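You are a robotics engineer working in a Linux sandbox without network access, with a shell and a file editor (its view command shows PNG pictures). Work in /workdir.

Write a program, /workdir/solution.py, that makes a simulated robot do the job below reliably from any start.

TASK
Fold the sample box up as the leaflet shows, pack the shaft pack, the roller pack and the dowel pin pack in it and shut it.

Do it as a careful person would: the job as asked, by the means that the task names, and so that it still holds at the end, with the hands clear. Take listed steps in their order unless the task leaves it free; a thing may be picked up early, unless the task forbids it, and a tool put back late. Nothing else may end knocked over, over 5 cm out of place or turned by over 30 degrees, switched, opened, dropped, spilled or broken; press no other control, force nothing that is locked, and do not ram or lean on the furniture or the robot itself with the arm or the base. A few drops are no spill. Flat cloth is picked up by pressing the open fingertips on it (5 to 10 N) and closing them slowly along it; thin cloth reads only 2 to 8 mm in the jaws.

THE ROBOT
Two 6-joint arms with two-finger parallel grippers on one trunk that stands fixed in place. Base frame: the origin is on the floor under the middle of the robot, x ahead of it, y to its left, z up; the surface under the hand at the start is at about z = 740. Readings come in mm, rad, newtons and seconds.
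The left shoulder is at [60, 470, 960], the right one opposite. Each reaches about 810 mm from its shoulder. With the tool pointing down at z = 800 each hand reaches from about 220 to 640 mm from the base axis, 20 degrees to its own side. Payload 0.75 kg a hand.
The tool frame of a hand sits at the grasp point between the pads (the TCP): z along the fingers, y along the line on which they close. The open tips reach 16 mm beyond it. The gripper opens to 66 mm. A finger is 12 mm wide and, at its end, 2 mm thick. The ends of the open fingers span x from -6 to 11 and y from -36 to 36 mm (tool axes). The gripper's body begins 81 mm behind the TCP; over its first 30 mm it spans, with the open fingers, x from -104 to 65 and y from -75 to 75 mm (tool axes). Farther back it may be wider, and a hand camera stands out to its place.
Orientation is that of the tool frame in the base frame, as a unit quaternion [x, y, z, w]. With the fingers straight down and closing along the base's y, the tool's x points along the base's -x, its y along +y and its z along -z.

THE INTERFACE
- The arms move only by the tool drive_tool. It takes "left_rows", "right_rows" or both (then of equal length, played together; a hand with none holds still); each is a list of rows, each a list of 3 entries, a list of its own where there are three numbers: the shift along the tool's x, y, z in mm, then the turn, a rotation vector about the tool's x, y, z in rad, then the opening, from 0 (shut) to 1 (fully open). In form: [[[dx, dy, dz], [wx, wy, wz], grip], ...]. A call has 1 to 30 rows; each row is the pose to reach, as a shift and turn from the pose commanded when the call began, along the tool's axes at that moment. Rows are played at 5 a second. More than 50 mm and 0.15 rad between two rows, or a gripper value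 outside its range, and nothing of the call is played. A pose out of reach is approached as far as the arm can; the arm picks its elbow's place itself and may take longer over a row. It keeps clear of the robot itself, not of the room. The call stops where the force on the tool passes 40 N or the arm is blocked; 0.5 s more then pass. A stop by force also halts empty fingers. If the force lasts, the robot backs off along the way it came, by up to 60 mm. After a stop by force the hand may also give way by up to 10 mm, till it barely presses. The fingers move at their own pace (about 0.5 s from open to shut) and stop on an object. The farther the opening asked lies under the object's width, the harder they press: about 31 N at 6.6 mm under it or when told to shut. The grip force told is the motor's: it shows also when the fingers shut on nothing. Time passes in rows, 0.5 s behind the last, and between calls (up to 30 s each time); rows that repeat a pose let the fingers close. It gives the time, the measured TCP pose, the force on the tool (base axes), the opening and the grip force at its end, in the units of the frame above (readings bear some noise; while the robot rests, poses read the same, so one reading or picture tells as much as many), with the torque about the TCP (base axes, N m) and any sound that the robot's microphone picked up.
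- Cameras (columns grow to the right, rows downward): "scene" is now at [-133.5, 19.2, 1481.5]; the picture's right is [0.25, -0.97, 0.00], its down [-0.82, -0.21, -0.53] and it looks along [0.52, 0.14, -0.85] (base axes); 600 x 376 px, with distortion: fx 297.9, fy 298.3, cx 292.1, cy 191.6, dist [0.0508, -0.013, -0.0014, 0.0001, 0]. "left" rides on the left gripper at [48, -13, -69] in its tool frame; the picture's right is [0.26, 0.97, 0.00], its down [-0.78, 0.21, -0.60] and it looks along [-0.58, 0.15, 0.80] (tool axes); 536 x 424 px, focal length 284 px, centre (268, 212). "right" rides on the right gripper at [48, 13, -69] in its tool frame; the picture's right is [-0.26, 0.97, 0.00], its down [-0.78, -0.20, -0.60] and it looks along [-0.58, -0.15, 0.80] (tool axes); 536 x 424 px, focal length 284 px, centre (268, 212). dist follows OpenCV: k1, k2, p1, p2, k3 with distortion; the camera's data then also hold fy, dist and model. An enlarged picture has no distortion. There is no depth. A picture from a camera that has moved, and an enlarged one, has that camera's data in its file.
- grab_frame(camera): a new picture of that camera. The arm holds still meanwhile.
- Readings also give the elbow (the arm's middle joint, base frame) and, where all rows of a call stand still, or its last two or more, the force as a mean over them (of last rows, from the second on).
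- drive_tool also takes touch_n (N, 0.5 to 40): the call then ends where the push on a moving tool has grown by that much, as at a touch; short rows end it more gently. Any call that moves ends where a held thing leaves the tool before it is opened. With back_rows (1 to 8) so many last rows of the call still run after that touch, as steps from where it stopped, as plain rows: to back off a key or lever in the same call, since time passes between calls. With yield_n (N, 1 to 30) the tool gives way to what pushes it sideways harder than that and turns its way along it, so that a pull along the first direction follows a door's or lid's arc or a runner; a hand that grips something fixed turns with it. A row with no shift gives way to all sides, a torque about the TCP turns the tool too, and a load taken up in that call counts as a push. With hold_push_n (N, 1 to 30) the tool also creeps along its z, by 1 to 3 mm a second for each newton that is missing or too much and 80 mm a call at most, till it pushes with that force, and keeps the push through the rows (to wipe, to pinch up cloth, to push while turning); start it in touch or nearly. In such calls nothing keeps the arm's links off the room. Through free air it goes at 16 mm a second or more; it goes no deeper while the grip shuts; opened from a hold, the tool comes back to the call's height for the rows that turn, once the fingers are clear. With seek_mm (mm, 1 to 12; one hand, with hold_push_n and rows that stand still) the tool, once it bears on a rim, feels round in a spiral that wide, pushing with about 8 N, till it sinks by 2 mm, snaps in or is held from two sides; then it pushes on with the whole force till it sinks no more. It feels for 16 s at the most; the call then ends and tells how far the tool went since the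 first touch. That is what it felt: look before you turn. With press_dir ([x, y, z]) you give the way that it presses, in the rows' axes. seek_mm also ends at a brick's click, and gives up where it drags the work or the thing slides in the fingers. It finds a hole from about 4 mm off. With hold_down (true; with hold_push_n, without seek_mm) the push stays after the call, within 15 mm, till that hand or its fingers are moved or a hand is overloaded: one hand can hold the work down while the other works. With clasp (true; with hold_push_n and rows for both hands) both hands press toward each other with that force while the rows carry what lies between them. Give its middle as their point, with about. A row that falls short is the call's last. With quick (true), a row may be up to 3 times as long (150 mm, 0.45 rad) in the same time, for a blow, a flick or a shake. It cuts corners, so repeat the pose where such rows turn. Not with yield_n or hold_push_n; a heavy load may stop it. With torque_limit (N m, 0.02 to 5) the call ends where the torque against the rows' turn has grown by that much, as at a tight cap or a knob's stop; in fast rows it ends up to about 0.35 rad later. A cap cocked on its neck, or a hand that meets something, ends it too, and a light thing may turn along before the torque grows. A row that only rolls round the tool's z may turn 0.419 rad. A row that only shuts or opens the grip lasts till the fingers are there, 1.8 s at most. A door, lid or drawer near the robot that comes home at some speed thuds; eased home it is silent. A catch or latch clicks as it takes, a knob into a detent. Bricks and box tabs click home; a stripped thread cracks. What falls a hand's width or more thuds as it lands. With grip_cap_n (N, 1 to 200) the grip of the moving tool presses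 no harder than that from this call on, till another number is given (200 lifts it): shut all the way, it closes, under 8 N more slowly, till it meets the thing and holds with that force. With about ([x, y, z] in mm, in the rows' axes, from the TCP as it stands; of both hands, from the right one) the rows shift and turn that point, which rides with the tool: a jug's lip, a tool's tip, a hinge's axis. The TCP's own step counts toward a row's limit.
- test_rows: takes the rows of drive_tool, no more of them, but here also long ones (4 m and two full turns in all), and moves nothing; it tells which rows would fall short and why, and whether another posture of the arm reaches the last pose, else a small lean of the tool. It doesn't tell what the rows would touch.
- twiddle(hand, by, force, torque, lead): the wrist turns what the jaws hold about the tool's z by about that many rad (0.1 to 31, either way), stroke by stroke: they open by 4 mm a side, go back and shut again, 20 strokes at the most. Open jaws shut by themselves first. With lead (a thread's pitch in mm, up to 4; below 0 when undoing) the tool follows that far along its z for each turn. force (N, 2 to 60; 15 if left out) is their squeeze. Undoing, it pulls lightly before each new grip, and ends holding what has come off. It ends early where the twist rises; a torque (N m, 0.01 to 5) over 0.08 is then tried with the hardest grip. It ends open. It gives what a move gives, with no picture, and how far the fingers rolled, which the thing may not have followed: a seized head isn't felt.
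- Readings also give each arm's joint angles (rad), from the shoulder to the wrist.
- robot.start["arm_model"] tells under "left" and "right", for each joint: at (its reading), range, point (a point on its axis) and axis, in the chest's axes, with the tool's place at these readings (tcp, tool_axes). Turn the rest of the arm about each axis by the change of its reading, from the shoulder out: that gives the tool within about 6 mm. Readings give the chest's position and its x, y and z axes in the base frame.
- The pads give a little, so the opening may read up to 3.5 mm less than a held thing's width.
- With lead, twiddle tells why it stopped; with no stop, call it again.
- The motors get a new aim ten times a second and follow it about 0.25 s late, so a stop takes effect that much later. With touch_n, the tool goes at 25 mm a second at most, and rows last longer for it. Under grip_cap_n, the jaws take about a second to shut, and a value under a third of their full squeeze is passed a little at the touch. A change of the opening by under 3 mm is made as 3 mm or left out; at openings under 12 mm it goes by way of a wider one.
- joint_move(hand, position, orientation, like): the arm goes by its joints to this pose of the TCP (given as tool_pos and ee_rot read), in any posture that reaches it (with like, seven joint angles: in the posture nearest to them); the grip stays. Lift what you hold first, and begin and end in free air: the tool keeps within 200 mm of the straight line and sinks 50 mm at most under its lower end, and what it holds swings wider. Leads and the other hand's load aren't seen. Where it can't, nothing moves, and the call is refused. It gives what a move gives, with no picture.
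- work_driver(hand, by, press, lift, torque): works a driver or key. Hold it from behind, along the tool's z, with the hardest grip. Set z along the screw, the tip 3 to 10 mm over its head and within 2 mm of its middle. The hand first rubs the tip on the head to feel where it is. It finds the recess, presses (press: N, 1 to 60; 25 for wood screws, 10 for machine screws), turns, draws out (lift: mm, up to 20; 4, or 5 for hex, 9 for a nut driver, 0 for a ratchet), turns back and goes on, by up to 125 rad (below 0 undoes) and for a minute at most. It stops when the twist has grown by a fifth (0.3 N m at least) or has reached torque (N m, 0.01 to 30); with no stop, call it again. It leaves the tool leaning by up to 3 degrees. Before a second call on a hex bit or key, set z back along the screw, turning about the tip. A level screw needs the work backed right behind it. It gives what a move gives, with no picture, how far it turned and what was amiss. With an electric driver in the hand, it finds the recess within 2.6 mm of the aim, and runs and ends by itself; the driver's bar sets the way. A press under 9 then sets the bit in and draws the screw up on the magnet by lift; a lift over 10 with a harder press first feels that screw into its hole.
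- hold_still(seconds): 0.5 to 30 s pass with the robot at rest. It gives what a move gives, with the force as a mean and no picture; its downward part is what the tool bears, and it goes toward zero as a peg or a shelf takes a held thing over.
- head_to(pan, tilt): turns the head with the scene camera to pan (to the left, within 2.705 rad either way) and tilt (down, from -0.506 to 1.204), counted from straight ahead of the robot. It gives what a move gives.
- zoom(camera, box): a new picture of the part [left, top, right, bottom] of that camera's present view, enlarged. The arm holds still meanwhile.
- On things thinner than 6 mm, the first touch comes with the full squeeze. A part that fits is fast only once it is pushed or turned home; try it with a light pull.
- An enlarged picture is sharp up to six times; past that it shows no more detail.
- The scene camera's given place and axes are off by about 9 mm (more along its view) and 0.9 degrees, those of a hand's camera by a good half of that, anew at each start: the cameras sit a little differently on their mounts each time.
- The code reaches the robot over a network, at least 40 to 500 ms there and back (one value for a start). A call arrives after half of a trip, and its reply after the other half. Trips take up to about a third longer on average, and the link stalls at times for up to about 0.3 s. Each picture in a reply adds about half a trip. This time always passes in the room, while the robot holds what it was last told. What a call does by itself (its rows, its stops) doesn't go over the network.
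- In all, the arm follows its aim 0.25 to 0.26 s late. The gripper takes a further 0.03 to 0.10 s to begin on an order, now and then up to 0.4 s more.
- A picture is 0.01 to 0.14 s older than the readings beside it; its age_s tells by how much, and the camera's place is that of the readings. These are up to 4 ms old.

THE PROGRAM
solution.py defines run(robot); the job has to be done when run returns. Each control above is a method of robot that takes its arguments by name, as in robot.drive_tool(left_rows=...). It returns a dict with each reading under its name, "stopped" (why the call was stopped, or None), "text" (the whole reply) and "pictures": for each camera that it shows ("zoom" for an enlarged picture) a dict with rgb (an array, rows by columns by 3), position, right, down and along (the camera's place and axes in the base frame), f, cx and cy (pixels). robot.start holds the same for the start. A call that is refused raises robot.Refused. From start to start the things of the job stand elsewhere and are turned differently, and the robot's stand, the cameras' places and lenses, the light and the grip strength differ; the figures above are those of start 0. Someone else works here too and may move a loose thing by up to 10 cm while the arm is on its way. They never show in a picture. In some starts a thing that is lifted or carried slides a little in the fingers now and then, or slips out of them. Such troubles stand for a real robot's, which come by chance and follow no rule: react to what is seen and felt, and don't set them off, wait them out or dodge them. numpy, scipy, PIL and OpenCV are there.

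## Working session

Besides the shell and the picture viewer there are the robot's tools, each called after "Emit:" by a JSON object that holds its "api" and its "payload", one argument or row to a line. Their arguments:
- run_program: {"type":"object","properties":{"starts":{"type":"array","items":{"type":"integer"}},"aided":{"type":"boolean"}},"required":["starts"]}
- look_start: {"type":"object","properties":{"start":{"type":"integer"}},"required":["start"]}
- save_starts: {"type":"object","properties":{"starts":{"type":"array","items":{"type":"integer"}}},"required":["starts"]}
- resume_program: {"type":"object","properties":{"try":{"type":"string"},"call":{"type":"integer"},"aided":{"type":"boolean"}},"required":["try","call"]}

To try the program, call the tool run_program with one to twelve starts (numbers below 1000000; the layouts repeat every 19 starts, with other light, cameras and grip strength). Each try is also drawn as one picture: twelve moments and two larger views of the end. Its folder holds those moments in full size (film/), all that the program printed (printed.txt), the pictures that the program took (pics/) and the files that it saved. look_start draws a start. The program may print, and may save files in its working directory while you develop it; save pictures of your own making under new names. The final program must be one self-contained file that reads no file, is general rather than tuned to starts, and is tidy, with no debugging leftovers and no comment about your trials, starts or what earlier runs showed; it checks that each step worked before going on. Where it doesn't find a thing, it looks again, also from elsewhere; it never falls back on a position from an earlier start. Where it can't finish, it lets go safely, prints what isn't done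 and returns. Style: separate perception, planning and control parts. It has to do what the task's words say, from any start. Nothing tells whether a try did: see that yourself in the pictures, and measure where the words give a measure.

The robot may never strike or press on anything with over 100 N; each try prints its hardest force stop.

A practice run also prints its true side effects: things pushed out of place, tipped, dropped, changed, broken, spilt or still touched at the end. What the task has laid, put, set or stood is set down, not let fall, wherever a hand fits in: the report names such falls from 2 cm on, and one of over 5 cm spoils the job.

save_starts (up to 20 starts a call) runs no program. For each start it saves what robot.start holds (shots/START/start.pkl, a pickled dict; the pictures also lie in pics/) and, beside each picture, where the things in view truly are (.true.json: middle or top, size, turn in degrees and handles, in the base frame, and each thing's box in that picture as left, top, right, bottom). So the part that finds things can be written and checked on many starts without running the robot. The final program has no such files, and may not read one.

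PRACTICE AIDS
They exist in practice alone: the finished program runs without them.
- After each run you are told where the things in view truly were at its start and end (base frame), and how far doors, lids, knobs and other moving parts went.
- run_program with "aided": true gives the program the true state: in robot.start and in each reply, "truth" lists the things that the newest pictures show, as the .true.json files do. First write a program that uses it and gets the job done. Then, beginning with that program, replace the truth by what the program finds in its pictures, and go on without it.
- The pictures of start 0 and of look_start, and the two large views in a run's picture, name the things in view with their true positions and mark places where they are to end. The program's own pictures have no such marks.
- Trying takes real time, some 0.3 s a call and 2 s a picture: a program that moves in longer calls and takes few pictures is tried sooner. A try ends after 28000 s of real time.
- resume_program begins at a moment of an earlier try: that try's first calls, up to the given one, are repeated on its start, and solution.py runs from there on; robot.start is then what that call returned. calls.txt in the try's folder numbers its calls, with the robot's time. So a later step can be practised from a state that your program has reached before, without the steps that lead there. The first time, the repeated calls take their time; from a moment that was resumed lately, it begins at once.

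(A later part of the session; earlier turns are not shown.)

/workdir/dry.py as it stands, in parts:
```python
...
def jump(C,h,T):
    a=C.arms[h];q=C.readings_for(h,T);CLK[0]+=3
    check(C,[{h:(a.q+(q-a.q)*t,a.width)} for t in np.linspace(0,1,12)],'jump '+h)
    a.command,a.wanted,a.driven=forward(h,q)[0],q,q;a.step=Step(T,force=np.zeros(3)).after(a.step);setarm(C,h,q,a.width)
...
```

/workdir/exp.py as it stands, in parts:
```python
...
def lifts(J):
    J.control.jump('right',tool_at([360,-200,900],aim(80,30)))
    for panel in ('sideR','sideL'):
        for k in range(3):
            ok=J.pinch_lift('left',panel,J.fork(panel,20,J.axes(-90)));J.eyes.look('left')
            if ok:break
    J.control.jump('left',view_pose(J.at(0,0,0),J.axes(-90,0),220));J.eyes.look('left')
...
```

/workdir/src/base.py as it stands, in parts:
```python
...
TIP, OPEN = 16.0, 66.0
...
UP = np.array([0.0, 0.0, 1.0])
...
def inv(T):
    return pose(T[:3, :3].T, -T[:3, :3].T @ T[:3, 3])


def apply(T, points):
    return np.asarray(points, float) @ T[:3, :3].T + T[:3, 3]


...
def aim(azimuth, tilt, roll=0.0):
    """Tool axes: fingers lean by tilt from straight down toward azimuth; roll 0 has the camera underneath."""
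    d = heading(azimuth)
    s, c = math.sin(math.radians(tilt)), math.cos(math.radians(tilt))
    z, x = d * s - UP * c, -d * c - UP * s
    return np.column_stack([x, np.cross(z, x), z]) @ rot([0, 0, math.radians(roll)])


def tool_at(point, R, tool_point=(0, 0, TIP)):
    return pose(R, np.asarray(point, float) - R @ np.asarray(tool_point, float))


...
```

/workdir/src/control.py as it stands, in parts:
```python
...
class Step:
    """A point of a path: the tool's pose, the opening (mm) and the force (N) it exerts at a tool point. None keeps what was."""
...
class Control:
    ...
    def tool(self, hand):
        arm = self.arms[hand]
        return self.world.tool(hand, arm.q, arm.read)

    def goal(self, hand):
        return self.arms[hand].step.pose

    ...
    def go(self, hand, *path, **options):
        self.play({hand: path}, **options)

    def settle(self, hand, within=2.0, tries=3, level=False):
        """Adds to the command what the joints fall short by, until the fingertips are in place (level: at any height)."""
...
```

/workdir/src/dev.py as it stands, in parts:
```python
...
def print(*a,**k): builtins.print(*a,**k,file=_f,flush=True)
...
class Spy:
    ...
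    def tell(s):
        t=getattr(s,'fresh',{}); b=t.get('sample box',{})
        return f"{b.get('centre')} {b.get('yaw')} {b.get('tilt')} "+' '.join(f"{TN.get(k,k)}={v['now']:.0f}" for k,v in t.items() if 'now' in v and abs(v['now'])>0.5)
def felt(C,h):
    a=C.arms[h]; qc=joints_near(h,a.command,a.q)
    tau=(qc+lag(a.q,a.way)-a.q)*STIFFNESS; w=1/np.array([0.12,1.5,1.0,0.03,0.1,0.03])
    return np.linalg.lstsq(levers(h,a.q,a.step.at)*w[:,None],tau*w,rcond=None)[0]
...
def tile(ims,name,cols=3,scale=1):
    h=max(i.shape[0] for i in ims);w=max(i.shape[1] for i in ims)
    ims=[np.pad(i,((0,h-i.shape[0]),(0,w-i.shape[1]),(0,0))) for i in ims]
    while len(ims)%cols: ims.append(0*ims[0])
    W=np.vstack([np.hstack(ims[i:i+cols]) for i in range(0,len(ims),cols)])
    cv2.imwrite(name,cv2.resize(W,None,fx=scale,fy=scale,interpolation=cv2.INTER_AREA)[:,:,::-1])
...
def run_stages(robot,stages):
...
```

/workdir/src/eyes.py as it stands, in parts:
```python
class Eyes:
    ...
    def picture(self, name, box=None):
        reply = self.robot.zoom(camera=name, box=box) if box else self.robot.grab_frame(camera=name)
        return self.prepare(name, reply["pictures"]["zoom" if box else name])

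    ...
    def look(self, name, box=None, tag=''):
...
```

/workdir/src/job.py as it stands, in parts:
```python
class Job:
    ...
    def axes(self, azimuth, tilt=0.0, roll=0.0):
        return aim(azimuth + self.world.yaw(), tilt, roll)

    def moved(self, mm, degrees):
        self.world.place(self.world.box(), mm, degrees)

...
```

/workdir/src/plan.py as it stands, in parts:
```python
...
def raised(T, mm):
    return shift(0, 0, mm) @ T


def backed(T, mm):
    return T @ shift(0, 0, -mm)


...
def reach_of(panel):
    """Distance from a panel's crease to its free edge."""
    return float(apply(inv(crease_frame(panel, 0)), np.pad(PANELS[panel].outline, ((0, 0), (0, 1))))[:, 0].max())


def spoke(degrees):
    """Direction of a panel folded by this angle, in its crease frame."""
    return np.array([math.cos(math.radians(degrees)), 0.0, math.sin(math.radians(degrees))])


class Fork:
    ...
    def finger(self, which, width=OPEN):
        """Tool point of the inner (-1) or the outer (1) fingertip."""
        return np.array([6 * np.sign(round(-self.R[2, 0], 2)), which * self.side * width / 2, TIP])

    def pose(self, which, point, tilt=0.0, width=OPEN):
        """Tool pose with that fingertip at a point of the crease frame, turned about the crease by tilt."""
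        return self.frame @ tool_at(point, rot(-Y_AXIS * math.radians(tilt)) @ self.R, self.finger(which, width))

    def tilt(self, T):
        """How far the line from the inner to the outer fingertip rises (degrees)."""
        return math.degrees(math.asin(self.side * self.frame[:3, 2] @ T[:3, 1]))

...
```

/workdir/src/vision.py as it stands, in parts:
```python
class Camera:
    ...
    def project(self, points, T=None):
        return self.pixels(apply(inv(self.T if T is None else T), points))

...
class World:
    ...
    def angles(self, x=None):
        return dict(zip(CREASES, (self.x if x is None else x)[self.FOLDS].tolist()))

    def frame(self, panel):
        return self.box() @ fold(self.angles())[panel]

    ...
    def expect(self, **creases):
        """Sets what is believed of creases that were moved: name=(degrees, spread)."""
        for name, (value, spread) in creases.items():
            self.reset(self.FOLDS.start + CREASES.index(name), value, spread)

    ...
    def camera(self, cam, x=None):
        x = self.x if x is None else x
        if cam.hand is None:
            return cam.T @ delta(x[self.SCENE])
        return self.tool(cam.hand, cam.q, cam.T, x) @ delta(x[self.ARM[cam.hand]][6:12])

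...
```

```bash
cd /workdir && cat src/plan.py src/job.py src/dev.py exp.py mk dr dry.py
```

```text
WORK = (388.0, 55.0, 5.0)


def view_pose(target, R, height):
    """Tool pose with these axes whose camera looks at the target from this height above it."""
    look = R @ np.array([-0.58, 0, 0.8])
    return tool_at(target - look * height / -look[2], R, (48, 0, -69))


def on_table(x, y, yaw):
    return pose(rot(UP * math.radians(yaw)), (x, y, TABLE))


def pressing(point, R):
    """Tool pose whose fingertips stand on a point with their lowest corners."""
    return tool_at(np.add(point, UP * (6 * abs(R[2, 0]) + abs(R[2, 1]))), R)


def raised(T, mm):
    return shift(0, 0, mm) @ T


def backed(T, mm):
    return T @ shift(0, 0, -mm)


def crease_frame(panel, along):
    """Frame on a crease of the flat blank, this far from its middle: x toward the free edge, z up."""
    p = PANELS[panel]
    out = np.cross(UP, p.axis)
    out = out * np.sign(out[:2] @ (p.outline.mean(0) - p.crease[:2]))
    return pose(np.column_stack([out, np.cross(UP, out), UP]), p.crease + np.abs(np.cross(UP, out)) * along)


def reach_of(panel):
    """Distance from a panel's crease to its free edge."""
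    return float(apply(inv(crease_frame(panel, 0)), np.pad(PANELS[panel].outline, ((0, 0), (0, 1))))[:, 0].max())


def spoke(degrees):
    """Direction of a panel folded by this angle, in its crease frame."""
    return np.array([math.cos(math.radians(degrees)), 0.0, math.sin(math.radians(degrees))])


class Fork:
    """The open hand astride a crease: the inner finger toward the base, the outer one toward the free edge."""

    def __init__(self, frame, R):
        self.frame, self.R = frame, frame[:3, :3].T @ R
        self.side = np.sign(self.R[0, 1])

    def finger(self, which, width=OPEN):
        """Tool point of the inner (-1) or the outer (1) fingertip."""
        return np.array([6 * np.sign(round(-self.R[2, 0], 2)), which * self.side * width / 2, TIP])

    def pose(self, which, point, tilt=0.0, width=OPEN):
        """Tool pose with that fingertip at a point of the crease frame, turned about the crease by tilt."""
        return self.frame @ tool_at(point, rot(-Y_AXIS * math.radians(tilt)) @ self.R, self.finger(which, width))

    def tilt(self, T):
        """How far the line from the inner to the outer fingertip rises (degrees)."""
        return math.degrees(math.asin(self.side * self.frame[:3, 2] @ T[:3, 1]))

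    def direction(self, vector):
        return self.frame[:3, :3] @ vector


def pinch_lift_path(fork, length, anchor, angle, press):
    """Turns the hand about the inner fingertip while the outer one carries the free edge up."""
    path = []
    for a in np.linspace(0, angle, 7)[1:]:
        span = length * spoke(a) - spoke(a + 90) - anchor * (1, 0, 1)
        width = np.linalg.norm(span)
        tilt = math.degrees(math.atan2(span[2], span[0]))
        path.append(Step(fork.pose(-1, anchor + UP * 2 * spoke(tilt)[2], tilt, width), force=-press * UP, at=fork.finger(-1, width)))
    return path


def push_point(length, angle, depth):
    """Where an upright fingertip has to be for a panel to lean on it at this angle."""
    edge = length * spoke(angle) - CARD / 2 * spoke(angle + 90)
    height = edge[2] - depth
    x = edge[0] - 0.1 * depth
    if angle > 80:
        x = max(x, (height * spoke(angle)[0] + CARD / 2) / spoke(angle)[2])
    return np.array([x, 0, height])


def push_over_path(fork, length, start, end, force, depth=12.0):
    """The outer finger follows the free edge round the crease."""
    angles = np.linspace(start, end, max(2, int(abs(end - start) / 10) + 2))
    return [Step(fork.pose(1, push_point(length, a, depth)), force=fork.direction(force * (spoke(max(a, 70) + 90) if a > start else 0 * UP)), at=fork.finger(1))
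            for a in angles]


class Job:
    def __init__(self, robot):
        self.robot, self.world, self.memo = robot, World(), {}
        self.control = Control(robot, self.world)
        self.eyes = Eyes(robot, self.world, self.control)

    def at(self, u, v, z):
        return apply(self.world.box(), (u, v, z))

    def axes(self, azimuth, tilt=0.0, roll=0.0):
        return aim(azimuth + self.world.yaw(), tilt, roll)

    def moved(self, mm, degrees):
        self.world.place(self.world.box(), mm, degrees)

    def press(self, force, **places):
        """Sets the open fingertips of each hand on the card at its pose and presses."""
        C = self.control
        for hand, T in places.items():
            C.jump(hand, raised(T, 85))
        C.play({h: [Step(raised(T, 15), OPEN)] for h, T in places.items()})
        C.play({h: [T, Step(force=-force * UP, at=(0, 0, TIP))] for h, T in places.items()}, step=6, hold=1)
        show(C, 'press', *places)

    def lift_off(self, *hands, mm=85):
        C = self.control
        C.play({h: [Step(force=np.zeros(3)), raised(C.goal(h), 10), raised(C.goal(h), mm)] for h in hands})

    def drag(self, goal, force, *hands):
        """Slides the box under the pressing hands to a new pose."""
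        C, start = self.control, self.world.box()
        grips = {h: inv(start) @ C.goal(h) for h in hands}
        felt = {h: apply(inv(start) @ C.tool(h), (0, 0, TIP)) for h in hands}
        paths = {}
        for h in hands:
            poses = [blend(start, goal, t) @ grips[h] for t in np.linspace(0, 1, 5)]
            paths[h] = [Step(b, force=force * (0.25 * unit(b[:3, 3] - a[:3, 3] + 1e-6) - UP)) for a, b in zip(poses, poses[1:])]
        C.play(paths, step=10, spin=0.04, hold=1)
        show(C, 'dragged', *hands)
        for h in hands:
            C.settle(h, within=3, tries=2, level=True)
        C.play({h: [Step(pose(C.goal(h)[:3, :3], np.append(C.tool(h)[:2, 3], C.goal(h)[2, 3])), force=-force * UP)] for h in hands})
        show(C, 'drag end', *hands)
        self.world.place(goal, 8, 3)

    def fork(self, panel, along, R):
        parent = self.world.frame(PANELS[panel].parent)
        return Fork(parent @ crease_frame(panel, along), R)

    def pinch_lift(self, hand, panel, fork, angle=48, press=20):
        C, length = self.control, reach_of(panel)
        anchor, tilt = np.array([-min(OPEN - length - 4, 13), 0, CARD / 2]), -3.3
        T = fork.pose(-1, anchor, tilt)
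        A = lambda s=-1: apply(inv(fork.frame) @ C.tool(hand), fork.finger(s, C.arms[hand].width))
        say = lambda t: print(f'{t} t={C.reply["clock"]} tilt={fork.tilt(C.tool(hand)):.1f} A={A()} B={A(1)} w={C.arms[hand].width} g={C.reply[hand+"_grasp_force"]} F={C.arms[hand].force}')
        C.jump(hand, raised(T, 85))
        C.go(hand, Step(raised(T, 15), OPEN))
        C.go(hand, T, Step(force=-press * UP, at=fork.finger(-1, 50)), step=5, hold=1)
        for _ in range(3):
            say('down')
            anchor[:2] = A()[:2]
            if fork.tilt(C.tool(hand)) < -2.3:
                break
            tilt -= fork.tilt(C.tool(hand)) + 3.0
            C.go(hand, fork.pose(-1, anchor, tilt), hold=1)
        width = min(length - anchor[0] - 1, OPEN)
        C.go(hand, Step(fork.pose(-1, anchor, tilt, width), 0), hold=2, grip_cap_n=11)
        say('pinched')
        anchor[:2] = A()[:2]
        C.go(hand, Step(fork.pose(-1, anchor, -2.6, C.arms[hand].width), at=fork.finger(-1, width)), hold=1, grip_cap_n=7)
        say('unloaded')
        C.go(hand, *pinch_lift_path(fork, length, anchor, angle, press), spin=0.1)
        say('lifted')
        held = C.arms[hand].width > length - 10
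        C.go(hand, Step(width=OPEN, force=np.zeros(3)), raised(C.goal(hand), 5), hold=1, grip_cap_n=200)
        C.go(hand, raised(C.goal(hand), 50))
        self.moved(4, 2)
        self.world.expect(**{panel: (angle - 22, 10) if held else (5, 8)})
        return held
import pickle, time, builtins, base64, zlib, traceback
_f=open('log.txt','w')
def print(*a,**k): builtins.print(*a,**k,file=_f,flush=True)
np.set_printoptions(suppress=True,linewidth=200,precision=2)
TN={'left side':'sideL','right side':'sideR','left front ear':'earFL','right front ear':'earFR','left back ear':'earBL','right back ear':'earBR','front wall':'front','wall top':'top','inner wall':'inner','back wall':'back','lid':'lid','lid flap':'flap','left lid wing':'wingL','right lid wing':'wingR'}
class Spy:
    def __init__(s,robot): s.r=robot; s.n=0; s.start=robot.start; s.Refused=robot.Refused; s.truth={}; s.note(robot.start)
    def note(s,r):
        if r.get('truth') and r.get('pictures'):
            s.fresh={t['name'].replace('sample box ',''):t for t in r['truth']}; s.truth.update(s.fresh)
    def __getattr__(s,name):
        def f(**kw):
            try: r=getattr(s.r,name)(**kw)
            finally: s.n+=1
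            s.note(r)
            ex=[(k,v) for k,v in r.items() if not k.startswith(('left_','right_','text','truth','chest','head','pictures','stopped','clock','left joints','right joints','stops so far','taken'))]
            if r.get('stopped'): ex.append(r['stopped'])
            if ex and name not in('zoom','test_rows'): print('   EXTRA',s.n,ex)
            return r
        return f
    def tell(s):
        t=getattr(s,'fresh',{}); b=t.get('sample box',{})
        return f"{b.get('centre')} {b.get('yaw')} {b.get('tilt')} "+' '.join(f"{TN.get(k,k)}={v['now']:.0f}" for k,v in t.items() if 'now' in v and abs(v['now'])>0.5)
def felt(C,h):
    a=C.arms[h]; qc=joints_near(h,a.command,a.q)
    tau=(qc+lag(a.q,a.way)-a.q)*STIFFNESS; w=1/np.array([0.12,1.5,1.0,0.03,0.1,0.03])
    return np.linalg.lstsq(levers(h,a.q,a.step.at)*w[:,None],tau*w,rcond=None)[0]
def show(C,tag,*hands):
    for h in hands or HANDS:
        a=C.arms[h];T=C.tool(h);Bi=inv(C.world.box());R=Bi[:3,:3]
        w=np.degrees(rotvec(T[:3,:3]@C.goal(h)[:3,:3].T))
        print(f"#{C.robot.n} {tag} {h[0]} t={C.reply['clock']} tip={np.round(apply(Bi@T,[0,0,TIP]),1)} d={np.round(R@C.miss(h),1)} a={np.round(R@w,1)} F={np.round(R@a.force,0)} f={np.round(R@felt(C,h),1)} w={a.width} g={C.reply[h+'_grasp_force']}")
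LAGS=[]
def _logged(fn,kind):
    def g(self,*a,**k):
        fn(self,*a,**k)
        for h in ([a[0]] if kind=='jump' else a[0]):
            m=self.arms[h]; LAGS.append((self.robot.n,kind,h,joints_near(h,m.command,m.q),m.q,m.way,m.wanted,m.step.force,m.force,m.trim))
    return g
Control.jump=_logged(Control.jump,'jump'); Control.play=_logged(Control.play,'play')
def draw_fit(cam,T,angles,name=None,up=1):
    im=cv2.resize(cam.rgb,None,fx=up,fy=up,interpolation=cv2.INTER_CUBIC).copy()
    fr=fold(angles); idx,flat=visible_rim(cam,T,fr)
    for p in rim_pixels(cam,T,fr,idx,flat): cv2.circle(im,tuple(np.round((p+0.5)*up-0.5).astype(int).tolist()),1,(0,255,0),-1)
    cs,_=cv2.findContours(cv2.resize(cam.blocked,None,fx=up,fy=up),cv2.RETR_LIST,cv2.CHAIN_APPROX_SIMPLE); cv2.drawContours(im,cs,-1,(255,0,0),1)
    if name: cv2.imwrite(name,im[:,:,::-1])
    return im
def tile(ims,name,cols=3,scale=1):
    h=max(i.shape[0] for i in ims);w=max(i.shape[1] for i in ims)
    ims=[np.pad(i,((0,h-i.shape[0]),(0,w-i.shape[1]),(0,0))) for i in ims]
    while len(ims)%cols: ims.append(0*ims[0])
    W=np.vstack([np.hstack(ims[i:i+cols]) for i in range(0,len(ims),cols)])
    cv2.imwrite(name,cv2.resize(W,None,fx=scale,fy=scale,interpolation=cv2.INTER_AREA)[:,:,::-1])
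def _plain(o):
    if isinstance(o,Step): return ('Step',vars(o))
    return o
def checkpoint(J,name):
    C=J.control
    st=dict(n=C.robot.n,name=name,world=dict(vars(J.world)),arms={h:{k:_plain(v) for k,v in vars(a).items()} for h,a in C.arms.items()},memo=J.memo)
    pickle.dump(st,open(f'ck_{name}.pkl','wb')); pickle.dump(LAGS,open('lags.pkl','wb')); print(f'== checkpoint {name} call {C.robot.n} t={C.reply.get("clock")}')
def restore(J,blob):
    st=pickle.loads(zlib.decompress(base64.b64decode(blob))); C=J.control
    vars(J.world).update(st['world']); C.robot.n=st['n']; J.memo=st['memo']
    for h,d in st['arms'].items():
        d['step']=Step(**d['step'][1]); vars(C.arms[h]).update(d)
    return st['name']
def run_stages(robot,stages):
    J=Job(Spy(robot)); done=restore(J,RESUME) if RESUME else None
    try:
        for f in stages:
            if done:
                if f.__name__==done: done=None
                continue
            f(J); checkpoint(J,f.__name__)
    except Exception:
        print(traceback.format_exc()); show(J.control,'fail'); pickle.dump(LAGS,open('lags.pkl','wb'))
def calib(J):
    W,C,E,robot=J.world,J.control,J.eyes,J.robot
    b=robot.truth['sample box']; W.place(pose(rot(UP*math.radians(b['yaw'])),b['centre']),5,1)
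    C.jump('right',tool_at([330,-300,950],aim(30,0)))
    for az,tilt,roll,u,v in ((-30,0,0,40,0),(-30,-15,-70,40,100),(-60,25,90,0,0),(20,10,20,100,130),(-110,20,0,30,-60),(-30,-20,30,40,40)):
        T=view_pose(J.at(u,v,0),aim(az,tilt,roll),210)
        if margin('left',T)<0.05 or T[0,3]<260: print('skip',az,T[:3,3]);continue
        C.jump('left',T); E.look('left')
    C.jump('left',tool_at([330,330,950],aim(-30,0)))
    for az,tilt,roll,u,v in ((50,0,0,110,-90),(90,10,30,30,-100),(60,25,-90,90,-100),(110,20,0,30,0),(70,30,-30,110,30),(70,0,0,40,-60)):
        T=view_pose(J.at(u,v,0),aim(az,tilt,roll),200)
        if margin('right',T)<0.05 or T[0,3]<260: print('skip',az,T[:3,3]);continue
        C.jump('right',T); E.look('right')
    C.jump('right',tool_at([360,-250,950],aim(70,20)))
    for h in HANDS: print(W.x[W.ARM[h]],np.sqrt(np.diag(W.P))[W.ARM[h]])
def drag(J):
    W,C,E=J.world,J.control,J.eyes
    goal=on_table(*WORK)
    J.press(5,left=pressing(J.at(0,190,CARD),J.axes(-90)),right=pressing(J.at(0,-160,CARD),J.axes(90,30)))
    J.drag(goal,5,'left','right')
    J.lift_off('left','right',mm=100);E.look('left');E.look('right')
    C.jump('left',view_pose(J.at(0,0,0),J.axes(-90,0),220));E.look('left')
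def lifts(J):
    J.control.jump('right',tool_at([360,-200,900],aim(80,30)))
    for panel in ('sideR','sideL'):
        for k in range(3):
            ok=J.pinch_lift('left',panel,J.fork(panel,20,J.axes(-90)));J.eyes.look('left')
            if ok:break
    J.control.jump('left',view_pose(J.at(0,0,0),J.axes(-90,0),220));J.eyes.look('left')
def hold(J):
    J.press(20,right=pressing(J.at(0,-60,CARD),J.axes(90,40)))
    J.moved(2,0.5);J.eyes.look('left')
def side(J,panel,ends):
    W,C,E=J.world,J.control,J.eyes
    for k,end in enumerate(ends):
        fork=J.fork(panel,50,J.axes(-90,15))
        a=W.angles()[panel]; assert a>10
        start=fork.pose(1,push_point(53,a,12)+[8,0,0])
        if not k: C.jump('left',raised(start,70))
        C.go('left',start)
        C.go('left',*push_over_path(fork,53,a,end,1.5),step=8,hold=1);show(C,f'push{end}','left')
        C.settle('left');show(C,'settled','left');W.expect(**{panel:(end,8)});J.moved(1,0.5);E.look('left')
        C.go('left',*[Step(s.pose,force=np.zeros(3)) for s in push_over_path(fork,53,end,max(end-55,35),0)],step=8,hold=1)
        W.expect(**{panel:(end-25,12)});J.moved(1,0.5);E.look('left')
    J.lift_off('left',mm=60)
def side1(J): side(J,'sideR',(70,95,112))
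def side2(J): side(J,'sideL',(125,))
def run(robot): run_stages(robot,[calib,drag,lifts,hold,side1,side2])
#!/usr/bin/env python3
"""mk exp.py [run-number stage]: builds solution.py (with a checkpoint embedded for resume_program)"""
import sys,glob,base64,zlib,pickle,subprocess,os
os.chdir('/workdir')
blob=None
if len(sys.argv)>2:
    f=glob.glob(f'runs/{int(sys.argv[2]):03d}_*/ck_{sys.argv[3]}.pkl'); f=[x for x in f if len(sys.argv)<5 or f'start{sys.argv[4]}/' in x][0]
    raw=open(f,'rb').read(); blob=base64.b64encode(zlib.compress(raw)).decode(); print('resume',os.path.dirname(f),'call',pickle.loads(raw)['n'])
parts=['base','model','vision','control','eyes','plan','job','dev']
src=''.join(open(f'src/{p}.py').read() for p in parts if os.path.exists(f'src/{p}.py'))+f'RESUME={blob!r}\n'+open(sys.argv[1]).read()
open('solution.py','w').write(src); compile(src,'solution.py','exec'); subprocess.run('date')
#!/bin/bash
cd /workdir; python3 dry.py "$@" | grep -v "^[a-z_0-9]*:[0-9]* go [a-z+]* {\('fing-[a-zA-Z]*': -\?[0-9],\? \?\)*}"
"""dry run of solution.py: ideal arms, reports joint margins and clearances per call"""
import sys,os,pickle,json,glob
import numpy as np
from scipy.spatial import cKDTree
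os.makedirs('/tmp/dry',exist_ok=True); src=open('/workdir/solution.py').read(); os.chdir('/tmp/dry')
G={};exec(compile(src,'solution.py','exec'),G);globals().update({k:v for k,v in G.items() if k not in('print','__name__')})
S=int(sys.argv[1]) if len(sys.argv)>1 else 10
start=pickle.load(open(f'/workdir/shots/{S}/start.pkl','rb'))
start['truth']=json.load(open(f'/workdir/shots/{S}/pics/000_scene.true.json'))['things']
def surf(c,n=7):
    t=np.linspace(0,1,n);a,b,d=np.meshgrid(t,t,t,indexing='ij');m=(a%1==0)|(b%1==0)|(d%1==0);a,b,d=a[m],b[m],d[m]
    c=c.reshape(2,2,2,3);return sum(c[i,j,k]*((a if i else 1-a)*(b if j else 1-b)*(d if k else 1-d))[:,None] for i in(0,1) for j in(0,1) for k in(0,1))
BODY=np.vstack([surf(b,9) for b in HAND_BODY])
def fingers(w): return np.vstack([surf(finger_corners(s,w)[4*k:4*k+8],8) for s in(1,-1) for k in range(3)])
def links(h,q):
    p=forward(h,q)[1];t=np.linspace(0,1,15)[:,None]
    return np.vstack([p[1]+(p[2]-p[1])*t,p[2]+(p[3]-p[2])*t])
def card_dist(W,pts):
    out={};fr=fold(W.angles())
    for n,p in PANELS.items():
        q=apply(inv(W.box()@fr[n]),pts);a=(q[:,:2]@p.normals.T-p.offsets).max(1);b=np.abs(q[:,2]-1.5)-1.5
        out[n]=np.where((a<0)&(b<0),np.maximum(a,b),np.hypot(np.maximum(a,0),np.maximum(b,0))).min()
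    return out
def check(C,states,tag):
    rep={}
    def low(k,v): rep[k]=min(rep.get(k,1e9),v)
    for st in states:
        P={}
        for h in HANDS:
            a=C.arms[h];q,w=st.get(h,(a.q,a.width));T=C.world.tool(h,q,forward(h,q)[0]);P[h]=(apply(T,BODY),apply(T,fingers(w)),links(h,q))
            if h in st:
                low('margin',100*min((q-LIMITS[:,0]).min(),(LIMITS[:,1]-q).min(),q[2]-CRANK-0.15));low('pitch',np.degrees(abs(q[4])))
                low('table',P[h][0][:,2].min()-TABLE);low('xmin',P[h][0][:,0].min()-142);low('xmax',555-(P[h][0][:,0]-0.7*(P[h][0][:,2]-TABLE)).max())
                for n,d in card_dist(C.world,P[h][0]).items(): low('body-'+n,d)
                for n,d in card_dist(C.world,P[h][1]).items(): low('fing-'+n,d+6)
        A,B=[np.vstack(P[h][:2]) for h in HANDS]
        low('hands',cKDTree(A).query(B)[0].min()-10);low('arms',min(cKDTree(P['left'][2]).query(B)[0].min(),cKDTree(P['right'][2]).query(A)[0].min())-45)
    bad={k:int(round(v-6*k.startswith('fing')+10*(k=='hands'))) for k,v in rep.items() if v<12}
    f=sys._getframe(2)
    while f.f_code.co_name in('go','settle','g'): f=f.f_back
    if bad: print(f'{f.f_code.co_name}:{f.f_lineno}',tag,bad)
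class R:
    Refused=Exception
    def __init__(s): s.start=start
    def __getattr__(s,n): return lambda **k: dict(start,stopped=None,pictures={})
CLK=[0]
def setarm(C,h,q,w):
    a=C.arms[h];a.q=q.copy();a.read=forward(h,q)[0];a.width=w
def play(C,paths,step=30.0,spin=0.11,hold=0,trimmed=False,**o):
    rows=C.rows(paths,step,spin,hold,trimmed);n=len(next(iter(rows.values())));CLK[0]+=n*0.2+0.9
    W={h:(lambda r:max(r['step'].width,55 if 'grip_cap_n' in o or (C.arms[h].width==55) else 0) if r['step'].width==0 and ('grip_cap_n' in o or C.arms[h].width==55) else r['step'].width) for h in rows}
    for h in rows:
        Cs=[C.arms[h].command]+[r['command'] for r in rows[h]]
        g=np.array([gap(a,b) for a,b in zip(Cs,Cs[1:])]).max(0)
        if g[0]>50 or g[1]>0.15: print('ROW TOO LONG',g)
    check(C,[{h:(rows[h][i]['wanted'],W[h](rows[h][i])) for h in rows} for i in range(n)],'go '+'+'.join(rows))
    for h in rows: vars(C.arms[h]).update(rows[h][-1]);setarm(C,h,rows[h][-1]['wanted'],W[h](rows[h][-1]))
def jump(C,h,T):
    a=C.arms[h];q=C.readings_for(h,T);CLK[0]+=3
    check(C,[{h:(a.q+(q-a.q)*t,a.width)} for t in np.linspace(0,1,12)],'jump '+h)
    a.command,a.wanted,a.driven=forward(h,q)[0],q,q;a.step=Step(T,force=np.zeros(3)).after(a.step);setarm(C,h,q,a.width)
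Control.play,Control.jump=play,jump
Control.take=(lambda old: lambda s,r: old(s,r) if not hasattr(s,'reply') else None)(Control.take)
Eyes.look=lambda s,*a,**k: {'score':1,'panels':{n:(9,9) for n in PANELS}}
G['show']=lambda *a:None;G['DRY']=True
G['print']=lambda *a,**k: print(*a) if isinstance(a[0],str) and a[0].startswith(('==','Trace','skip','!')) else None
G['run'](R());print('sim s',round(CLK[0]))
```

View /workdir/start0/pics/000_scene.png

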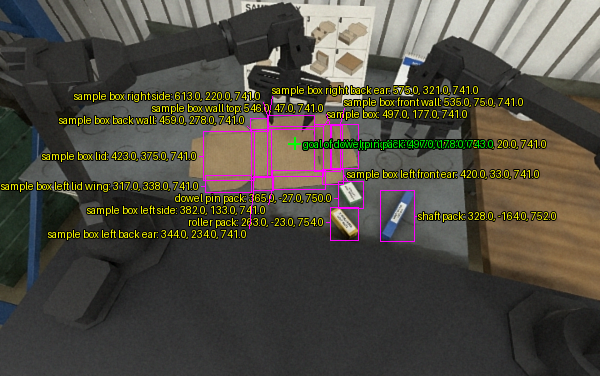

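```bash
cd /workdir
cp exp.py exp_old18.py
python3 - <<'E'
s=open('exp.py').read()
head=s[:s.index('def lifts(J)')]
open('exp_head.py','w').write(head)
open('exp.py','w').write(head+'''
def edge_of(length,a): return length*spoke(a)-1.5*spoke(a+90)
def stick(length,anchor,s,tilt):
    best=min(np.arange(0,130,0.25),key=lambda a:abs((edge_of(length,a)-anchor)@spoke(tilt+90)-s))
    return best,(edge_of(length,best)-anchor)@spoke(tilt)-0.096*s
ZO=[]
def tipzoom(J,hand,p):
    c=J.eyes.picture(hand); x,y=c.project(apply(J.control.tool(hand),p),J.world.camera(c))
    ZO.append(cv2.resize(J.robot.zoom(camera=hand,box=[int(x-50),int(y-40),int(x+50),int(y+40)])['pictures']['zoom']['rgb'],(300,240)))
def stroke(J,hand,panel,press=22,cap=12,ends=(42,),along=20,zoom=False):
    W,C,E=J.world,J.control,J.eyes
    fork=J.fork(panel,along,J.axes(-90)); length=reach_of(panel); a0=W.angles()[panel]
    anchor=np.array([-9.0 if a0<20 else -12.0,0,1.5]); tilt=-3.3 if a0<8 else -1
    A=lambda s=-1: apply(inv(fork.frame)@C.tool(hand),fork.finger(s,C.arms[hand].width))
    say=lambda t: print(f'{t} t={C.reply["clock"]} tilt={fork.tilt(C.tool(hand)):.1f} A={A()} B={A(1)} w={C.arms[hand].width} g={C.reply[hand+"_grasp_force"]} f={fork.frame[:3,:3].T@felt(C,hand)}')
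    T=fork.pose(-1,anchor,tilt)
    C.jump(hand,raised(T,85)); C.go(hand,Step(raised(T,15),OPEN)); C.settle(hand,1.0,level=True)
    C.go(hand,T,Step(force=-press*UP,at=fork.finger(-1,40 if a0<8 else 66)),step=5,hold=1);say('down')
    anchor[:2]=A()[:2]
    s=max(0,(edge_of(length,a0)-anchor)@spoke(tilt+90))
    w=min((edge_of(length,a0)-anchor)@spoke(tilt)-0.096*s-0.5,OPEN)
    if a0<48:
        C.go(hand,Step(fork.pose(-1,anchor,tilt,w),w-8),hold=3,grip_cap_n=cap);say('pinched')
        if zoom: tipzoom(J,hand,fork.finger(1,C.arms[hand].width))
        anchor[:2]=A()[:2]
        for end in ends:
            path=[]
            for t in np.linspace(tilt,end,max(2,int((end-tilt)/5)+1))[1:]:
                a,w=stick(length,anchor*(1,0,1),s,t)
                path.append(Step(fork.pose(-1,anchor+UP*2*spoke(t)[2],t,w),w-8,-press*UP,fork.finger(-1,w)))
            C.go(hand,*path,spin=0.1);tilt=end;say(f'lift {a}')
            if zoom: tipzoom(J,hand,fork.finger(1,C.arms[hand].width));print(J.robot.tell())
    else:
        path=[]
        for k in np.linspace(0,1,8)[1:]:
            ww=w+(3-w)*k; an=anchor*(1,1,1); an[0]=anchor[0]+(-2-anchor[0])*k**3
            path.append(Step(fork.pose(-1,an,k*10,ww),ww-3,-(press*(1-k)+4*k)*UP,fork.finger(-1,ww)))
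        C.go(hand,*path,hold=2,grip_cap_n=cap);say('shut');J.eyes.picture(hand);print(J.robot.tell())
        C.go(hand,fork.pose(-1,an+[0,0,2],ends[-1],3),hold=1,spin=0.1);say('twisted');a=90+ends[-1]
    J.eyes.picture(hand);print(J.robot.tell())
    if a0<48:
        C.go(hand,Step(width=OPEN,force=np.zeros(3)),raised(C.goal(hand),5),hold=1,grip_cap_n=200)
        C.go(hand,backed(C.goal(hand),30),raised(backed(C.goal(hand),30),50))
    else:
        up=fork.pose(-1,an+[0,0,8],10,3)
        C.go(hand,Step(width=25,force=np.zeros(3)),up,raised(up,75),grip_cap_n=200)
    C.go(hand,Step(width=OPEN));J.moved(4,2);W.expect(**{panel:(max(a-25,5),14)});E.look(hand)
def sides(J):
    W,C,E=J.world,J.control,J.eyes
    C.jump('right',tool_at([360,-200,900],aim(80,30)))
    stroke(J,'left','sideR',ends=(3,8,12,16,20,25,30,36,42),zoom=True);tile(ZO,'zo.png',5)
    for panel in ('sideR','sideL'):
        for k in range(4):
            last=W.angles()[panel]>48
            stroke(J,'left',panel,ends=(35,) if last else (42,))
            if last: break
    for k in range(3): J.robot.hold_still(seconds=10);E.picture('left');print(J.robot.tell())
def run(robot): run_stages(robot,[calib,drag,sides])
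''')
E
./mk exp.py && ./dr | tail -30; ./mk exp.py 14 drag
```

```text
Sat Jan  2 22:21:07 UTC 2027
== checkpoint calib call 0 t=0.0
== checkpoint drag call 0 t=0.0
stroke:981 jump left {'margin': 3}
stroke:981 go left {'margin': 3}
stroke:982 go left {'margin': 0, 'fing-base': 0, 'fing-sideR': 4}
stroke:987 go left {'margin': 2, 'fing-base': 0, 'fing-sideR': 0}
Traceback (most recent call last):
  File "solution.py", line 939, in run_stages
    f(J); checkpoint(J,f.__name__)
    ~^^^
  File "solution.py", line 1015, in sides
    stroke(J,'left','sideR',ends=(3,8,12,16,20,25,30,36,42),zoom=True);tile(ZO,'zo.png',5)
    ~~~~~~^^^^^^^^^^^^^^^^^^^^^^^^^^^^^^^^^^^^^^^^^^^^^^^^^^^^^^^^^^^^
  File "solution.py", line 988, in stroke
    if zoom: tipzoom(J,hand,fork.finger(1,C.arms[hand].width))
             ~~~~~~~^^^^^^^^^^^^^^^^^^^^^^^^^^^^^^^^^^^^^^^^^^
  File "solution.py", line 972, in tipzoom
    c=J.eyes.picture(hand); x,y=c.project(apply(J.control.tool(hand),p),J.world.camera(c))
  File "solution.py", line 652, in picture
    return self.prepare(name, reply["pictures"]["zoom" if box else name])
                              ~~~~~~~~~~~~~~~~~^^^^^^^^^^^^^^^^^^^^^^^^^
KeyError: 'left'

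sim s 76
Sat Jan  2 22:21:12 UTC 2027
resume runs/014_start10 call 41
```

```bash
cd /workdir && sed -i "s/^G\['show'\]=/Eyes.picture=lambda *a,**k:None;G['tipzoom']=G['tile']=lambda *a:None\nG['show']=/" dry.py && sed -i 's/along=20,zoom/along=35,zoom/' exp.py && ./mk exp.py && ./dr | awk '!s[$1]++' | tail -30; ./mk exp.py 14 drag
```

```text
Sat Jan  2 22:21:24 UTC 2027
== checkpoint calib call 0 t=0.0
stroke:981 go left {'margin': 11}
stroke:982 go left {'margin': 9, 'fing-base': 0, 'fing-sideR': 4}
stroke:987 go left {'margin': 10, 'fing-base': 0, 'fing-sideR': 0}
sim s 188
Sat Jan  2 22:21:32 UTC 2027
resume runs/014_start10 call 41
```

Emit:
{"api": "resume_program", "payload": {
  "try": "runs/014_start10",
  "call": 41,
  "aided": true
}}

```text
start 10: the program ran to its end; ended at 155 s after 91 calls; force stops 0; side effects: none; picture: runs/019_start10/film.png
truly, at the start (base frame, mm): sample box middle [347.0, 102.0, 741.0], turned -10.0 degrees; shaft pack middle [576.0, -216.0, 752.0], turned 97.0 degrees; sample box inside top [348.0, 104.0, 743.0], turned -10.0 degrees; roller pack middle [481.0, -209.0, 754.0], turned 160.0 degrees; dowel pin pack middle [258.0, -245.0, 750.0], turned -124.0 degrees; sample box back wall middle [366.0, 209.0, 741.0], turned to -0.0 degrees (shut 90.0, open 0.0); sample box left side middle [226.0, 124.0, 741.0], turned to 0.0 degrees (shut 90.0, open 0.0); sample box front wall middle [328.0, -4.0, 741.0], turned to -0.0 degrees (shut 90.0, open 0.0); sample box right side middle [469.0, 81.0, 741.0], turned to 0.0 degrees (shut 90.0, open 0.0); sample box left back ear middle [245.0, 229.0, 741.0], turned to 0.0 degrees (shut 90.0, open 0.0); sample box wall top middle [323.0, -34.0,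 741.0], turned to -0.0 degrees (shut 90.0, open 0.0); sample box left front ear middle [207.0, 18.0, 741.0], turned to -0.0 degrees (shut 90.0, open 0.0); sample box right back ear middle [487.0, 187.0, 741.0], turned to 0.0 degrees (shut 90.0, open 0.0); sample box inner wall middle [318.0, -63.0, 741.0], turned to -0.0 degrees (shut 90.0, open 0.0); sample box right front ear middle [450.0, -25.0, 741.0], turned to -0.0 degrees (shut 90.0, open 0.0); sample box lid middle [384.0, 310.0, 741.0], turned to 0.0 degrees (shut 90.0, open 0.0)
truly, at the end (base frame, mm): sample box middle [361.0, 63.0, 742.0], turned 7.0 degrees; shaft pack middle [576.0, -216.0, 752.0], turned 97.0 degrees; sample box inside top [361.0, 65.0, 743.0], turned 7.0 degrees; roller pack middle [481.0, -209.0, 754.0], turned 160.0 degrees; dowel pin pack middle [258.0, -245.0, 750.0], turned -124.0 degrees; sample box left side middle [239.0, 49.0, 742.0], turned to 0.0 degrees (shut 90.0, open 0.0); sample box left back ear middle [227.0, 156.0, 742.0], turned to 0.0 degrees (shut 90.0, open 0.0); sample box back wall middle [349.0, 171.0, 741.0], turned to -0.0 degrees (shut 90.0, open 0.0); sample box left front ear middle [251.0, -58.0, 742.0], turned to 0.0 degrees (shut 90.0, open 0.0); sample box left lid wing middle [225.0, 263.0, 742.0], turned to 0.0 degrees (shut 90.0, open 0.0); sample box front wall middle [374.0, -45.0, 742.0], turned to 0.3 degrees (shut 90.0, open 0.0); sample box inner wall middle [381.0, -103.0, 742.0], turned to 0.0 degrees (shut 90.0, open 0.0); sample box wall top middle [377.0, -74.0, 742.0], turned to 0.0 degrees (shut 90.0, open 0.0); sample box lid middle [337.0, 273.0, 741.0], turned to 0.0 degrees (shut 90.0, open 0.0); sample box right side middle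 [484.0, 77.0, 742.0], turned to 0.0 degrees (shut 90.0, open 0.0); sample box right back ear middle [471.0, 184.0, 742.0], turned to 0.1 degrees (shut 90.0, open 0.0)
truly, parts that move: sample box back wall turns from 90 (shut) to 0 (open) degrees: -0 at the start, -0 to -0 on the way, -0 at the end; sample box left side turns from 90 (shut) to 0 (open) degrees: 0 at the start, 0 to 0 on the way, 0 at the end; sample box front wall turns from 90 (shut) to 0 (open) degrees: -0 at the start, -0 to 0.3 on the way, 0.3 at the end; sample box right side turns from 90 (shut) to 0 (open) degrees: 0 at the start, 0 to 10.8 on the way, 0 at the end; sample box left back ear turns from 90 (shut) to 0 (open) degrees: 0 at the start, 0 to 0 on the way, 0 at the end; sample box wall top turns from 90 (shut) to 0 (open) degrees: -0 at the start, -0 to -0 on the way, 0 at the end; sample box left front ear turns from 90 (shut) to 0 (open) degrees: -0 at the start, -0 to -0 on the way, 0 at the end; sample box right back ear turns from 90 (shut) to 0 (open) degrees: 0 at the start, 0 to 0.1 on the way, 0.1 at the end
```

```bash
cd /workdir && cut -c1-170 runs/019_start10/log.txt | head -60
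```

```text
down t=59.2 tilt=-2.5 A=[-7.19  0.87  1.46] B=[57.44  0.96 -1.38] w=64.7 g=0.0 f=[ -0.49   0.15 -20.66]
pinched t=60.8 tilt=-2.4 A=[-6.39  0.89  1.95] B=[54.16  0.98 -0.59] w=60.6 g=12.2 f=[ -1.3    0.99 -18.7 ]
lift 7.0 t=62.5 tilt=3.1 A=[-6.54  1.06  1.98] B=[53.97  1.23  5.23] w=60.6 g=12.3 f=[ -0.96   0.92 -19.8 ]
[386.0, 66.0, 741.0] 2.0 0 sideR=7
lift 12.75 t=64.5 tilt=7.4 A=[-6.8   2.11  2.23] B=[51.3   2.71  9.83] w=58.6 g=12.1 f=[  0.02   0.06 -19.19]
[385.0, 66.0, 741.0] 3.0 0 sideR=11
lift 17.25 t=65.9 tilt=10.2 A=[-6.56  2.75  2.  ] B=[44.21  4.04 11.14] w=51.6 g=0.0 f=[  1.08  -0.69 -15.15]
[383.0, 66.0, 741.0] 3.0 0 
lift 21.5 t=67.4 tilt=13.5 A=[-6.47  2.56  2.41] B=[43.05  5.09 14.35] w=51.0 g=0.2 f=[ 0.67 -0.57 -9.08]
[383.0, 66.0, 741.0] 3.0 0 
lift 26.0 t=69.0 tilt=17.1 A=[-6.65  2.82  2.38] B=[41.8   6.03 17.32] w=50.8 g=0.2 f=[ 0.22 -0.66 -5.98]
[383.0, 66.0, 741.0] 3.0 0 
lift 31.5 t=70.4 tilt=21.4 A=[-8.37  3.32  2.45] B=[38.45  7.48 20.9 ] w=50.5 g=0.0 f=[ 0.08 -0.9  -3.05]
[381.0, 67.0, 741.0] 3.0 0 
lift 37.0 t=71.8 tilt=25.8 A=[-8.52  3.65  2.92] B=[36.1   8.76 24.68] w=49.9 g=0.1 f=[-0.38 -1.04 -0.64]
[381.0, 67.0, 741.0] 3.0 0 
lift 43.5 t=73.4 tilt=31.5 A=[-8.59  4.04  3.05] B=[33.24 10.21 28.98] w=49.6 g=0.1 f=[-1.52 -0.25 -0.18]
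[381.0, 67.0, 741.0] 3.0 0 
lift 50.0 t=75.1 tilt=36.8 A=[-8.56  4.04  3.35] B=[29.88 10.48 32.54] w=48.7 g=0.1 f=[-0.58 -1.48 -1.59]
[381.0, 67.0, 741.0] 3.0 0 
[381.0, 67.0, 741.0] 3.0 0 
  #80  left s=0.83 n=74 z=4 [380.4  62. ] 3.0  | T [380.0, 65.0, 742.0] 3.0 0 
down t=89.5 tilt=-2.5 A=[-7.35 -0.45  1.77] B=[57.29 -0.03 -1.11] w=64.7 g=0.0 f=[ -1.37   1.18 -18.46]
pinched t=91.0 tilt=-2.4 A=[-6.87 -0.24  1.68] B=[51.97 -0.17 -0.77] w=58.9 g=12.8 f=[ -1.64   1.52 -16.73]
lift 51.0 t=93.5 tilt=36.8 A=[-8.99  2.    3.53] B=[27.84  8.58 31.48] w=46.7 g=0.1 f=[-1.48 -0.41 -1.19]
[377.0, 65.0, 741.0] 4.0 0 
  #93  left s=0.84 n=76 z=5 [376.1  61.9] 4.0  | T [375.0, 65.0, 742.0] 4.0 0 
down t=106.3 tilt=-2.5 A=[-7.75 -0.34  1.91] B=[56.89 -0.61 -0.86] w=64.7 g=0.1 f=[ -0.84   0.73 -18.67]
pinched t=107.9 tilt=-2.2 A=[-7.39 -0.4   2.06] B=[51.46 -0.69 -0.16] w=58.9 g=10.3 f=[ -2.15   2.12 -14.83]
lift 51.5 t=110.9 tilt=36.8 A=[-8.9   1.84  3.68] B=[26.12  7.97 30.27] w=44.4 g=0.0 f=[-2.58  0.66 -0.79]
[372.0, 65.0, 741.0] 5.0 0 
  #105  left s=0.83 n=75 z=5 [372.3  61.9] 4.9  | T [371.0, 65.0, 742.0] 5.0 0 
down t=123.8 tilt=-2.5 A=[-7.69  0.02  2.01] B=[57.25 -0.01 -0.79] w=65.0 g=0.1 f=[ -1.12   1.01 -18.56]
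pinched t=125.4 tilt=-2.4 A=[-7.27 -0.06  2.1 ] B=[50.98 -0.15 -0.36] w=58.3 g=12.8 f=[ -1.31   1.35 -16.6 ]
lift 51.25 t=128.5 tilt=36.8 A=[-8.53  2.35  3.53] B=[26.8   8.   30.32] w=44.7 g=0.1 f=[-1.5  -0.4  -2.43]
[368.0, 65.0, 741.0] 6.0 0 
  #117  left s=0.83 n=75 z=5 [368.2  61.2] 5.8  | T [366.0, 64.0, 742.0] 6.0 0 
down t=142.7 tilt=-2.3 A=[-7.37 -0.12  2.12] B=[58.67 -0.24 -0.57] w=66.1 g=0.8 f=[ -1.31   1.22 -18.09]
pinched t=144.2 tilt=-2.5 A=[-7.52 -0.36  2.34] B=[50.42 -0.45 -0.18] w=58.0 g=13.0 f=[ -1.37   1.52 -15.34]
lift 51.5 t=147.2 tilt=36.8 A=[-8.39  2.24  3.97] B=[26.67  8.12 30.58] w=44.4 g=0.0 f=[-2.21  0.32 -2.15]
[363.0, 64.0, 741.0] 7.0 0 
  #130  left s=0.83 n=75 z=5 [363.8  60.5] 6.5  | T [361.0, 63.0, 742.0] 7.0 0 
   EXTRA 132 [('left hand out of reach, approached as far as the arm can', "row 2 (row 2: the arm would meet the robot's body; short by 4.0 mm and 0.0 rad)")]
Traceback (most recent call last):
  File "solution.py", line 939, in run_stages
    f(J); checkpoint(J,f.__name__)
    ~^^^
  File "solution.py", line 1019, in sides
    stroke(J,'left',panel,ends=(35,) if last else (42,))
    ~~~~~~^^^^^^^^^^^^^^^^^^^^^^^^^^^^^^^^^^^^^^^^^^^^^^
  File "solution.py", line 981, in stroke
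    C.jump(hand,raised(T,85)); C.go(hand,Step(raised(T,15),OPEN)); C.settle(hand,1.0,level=True)
                               ~~~~^^^^^^^^^^^^^^^^^^^^^^^^^^^^^^
  File "solution.py", line 584, in go
    self.play({hand: path}, **options)
    ~~~~~~~~~^^^^^^^^^^^^^^^^^^^^^^^^^
  File "solution.py", line 901, in g
    fn(self,*a,**k)
    ~~^^^^^^^^^^^^^
  File "solution.py", line 617, in play
```

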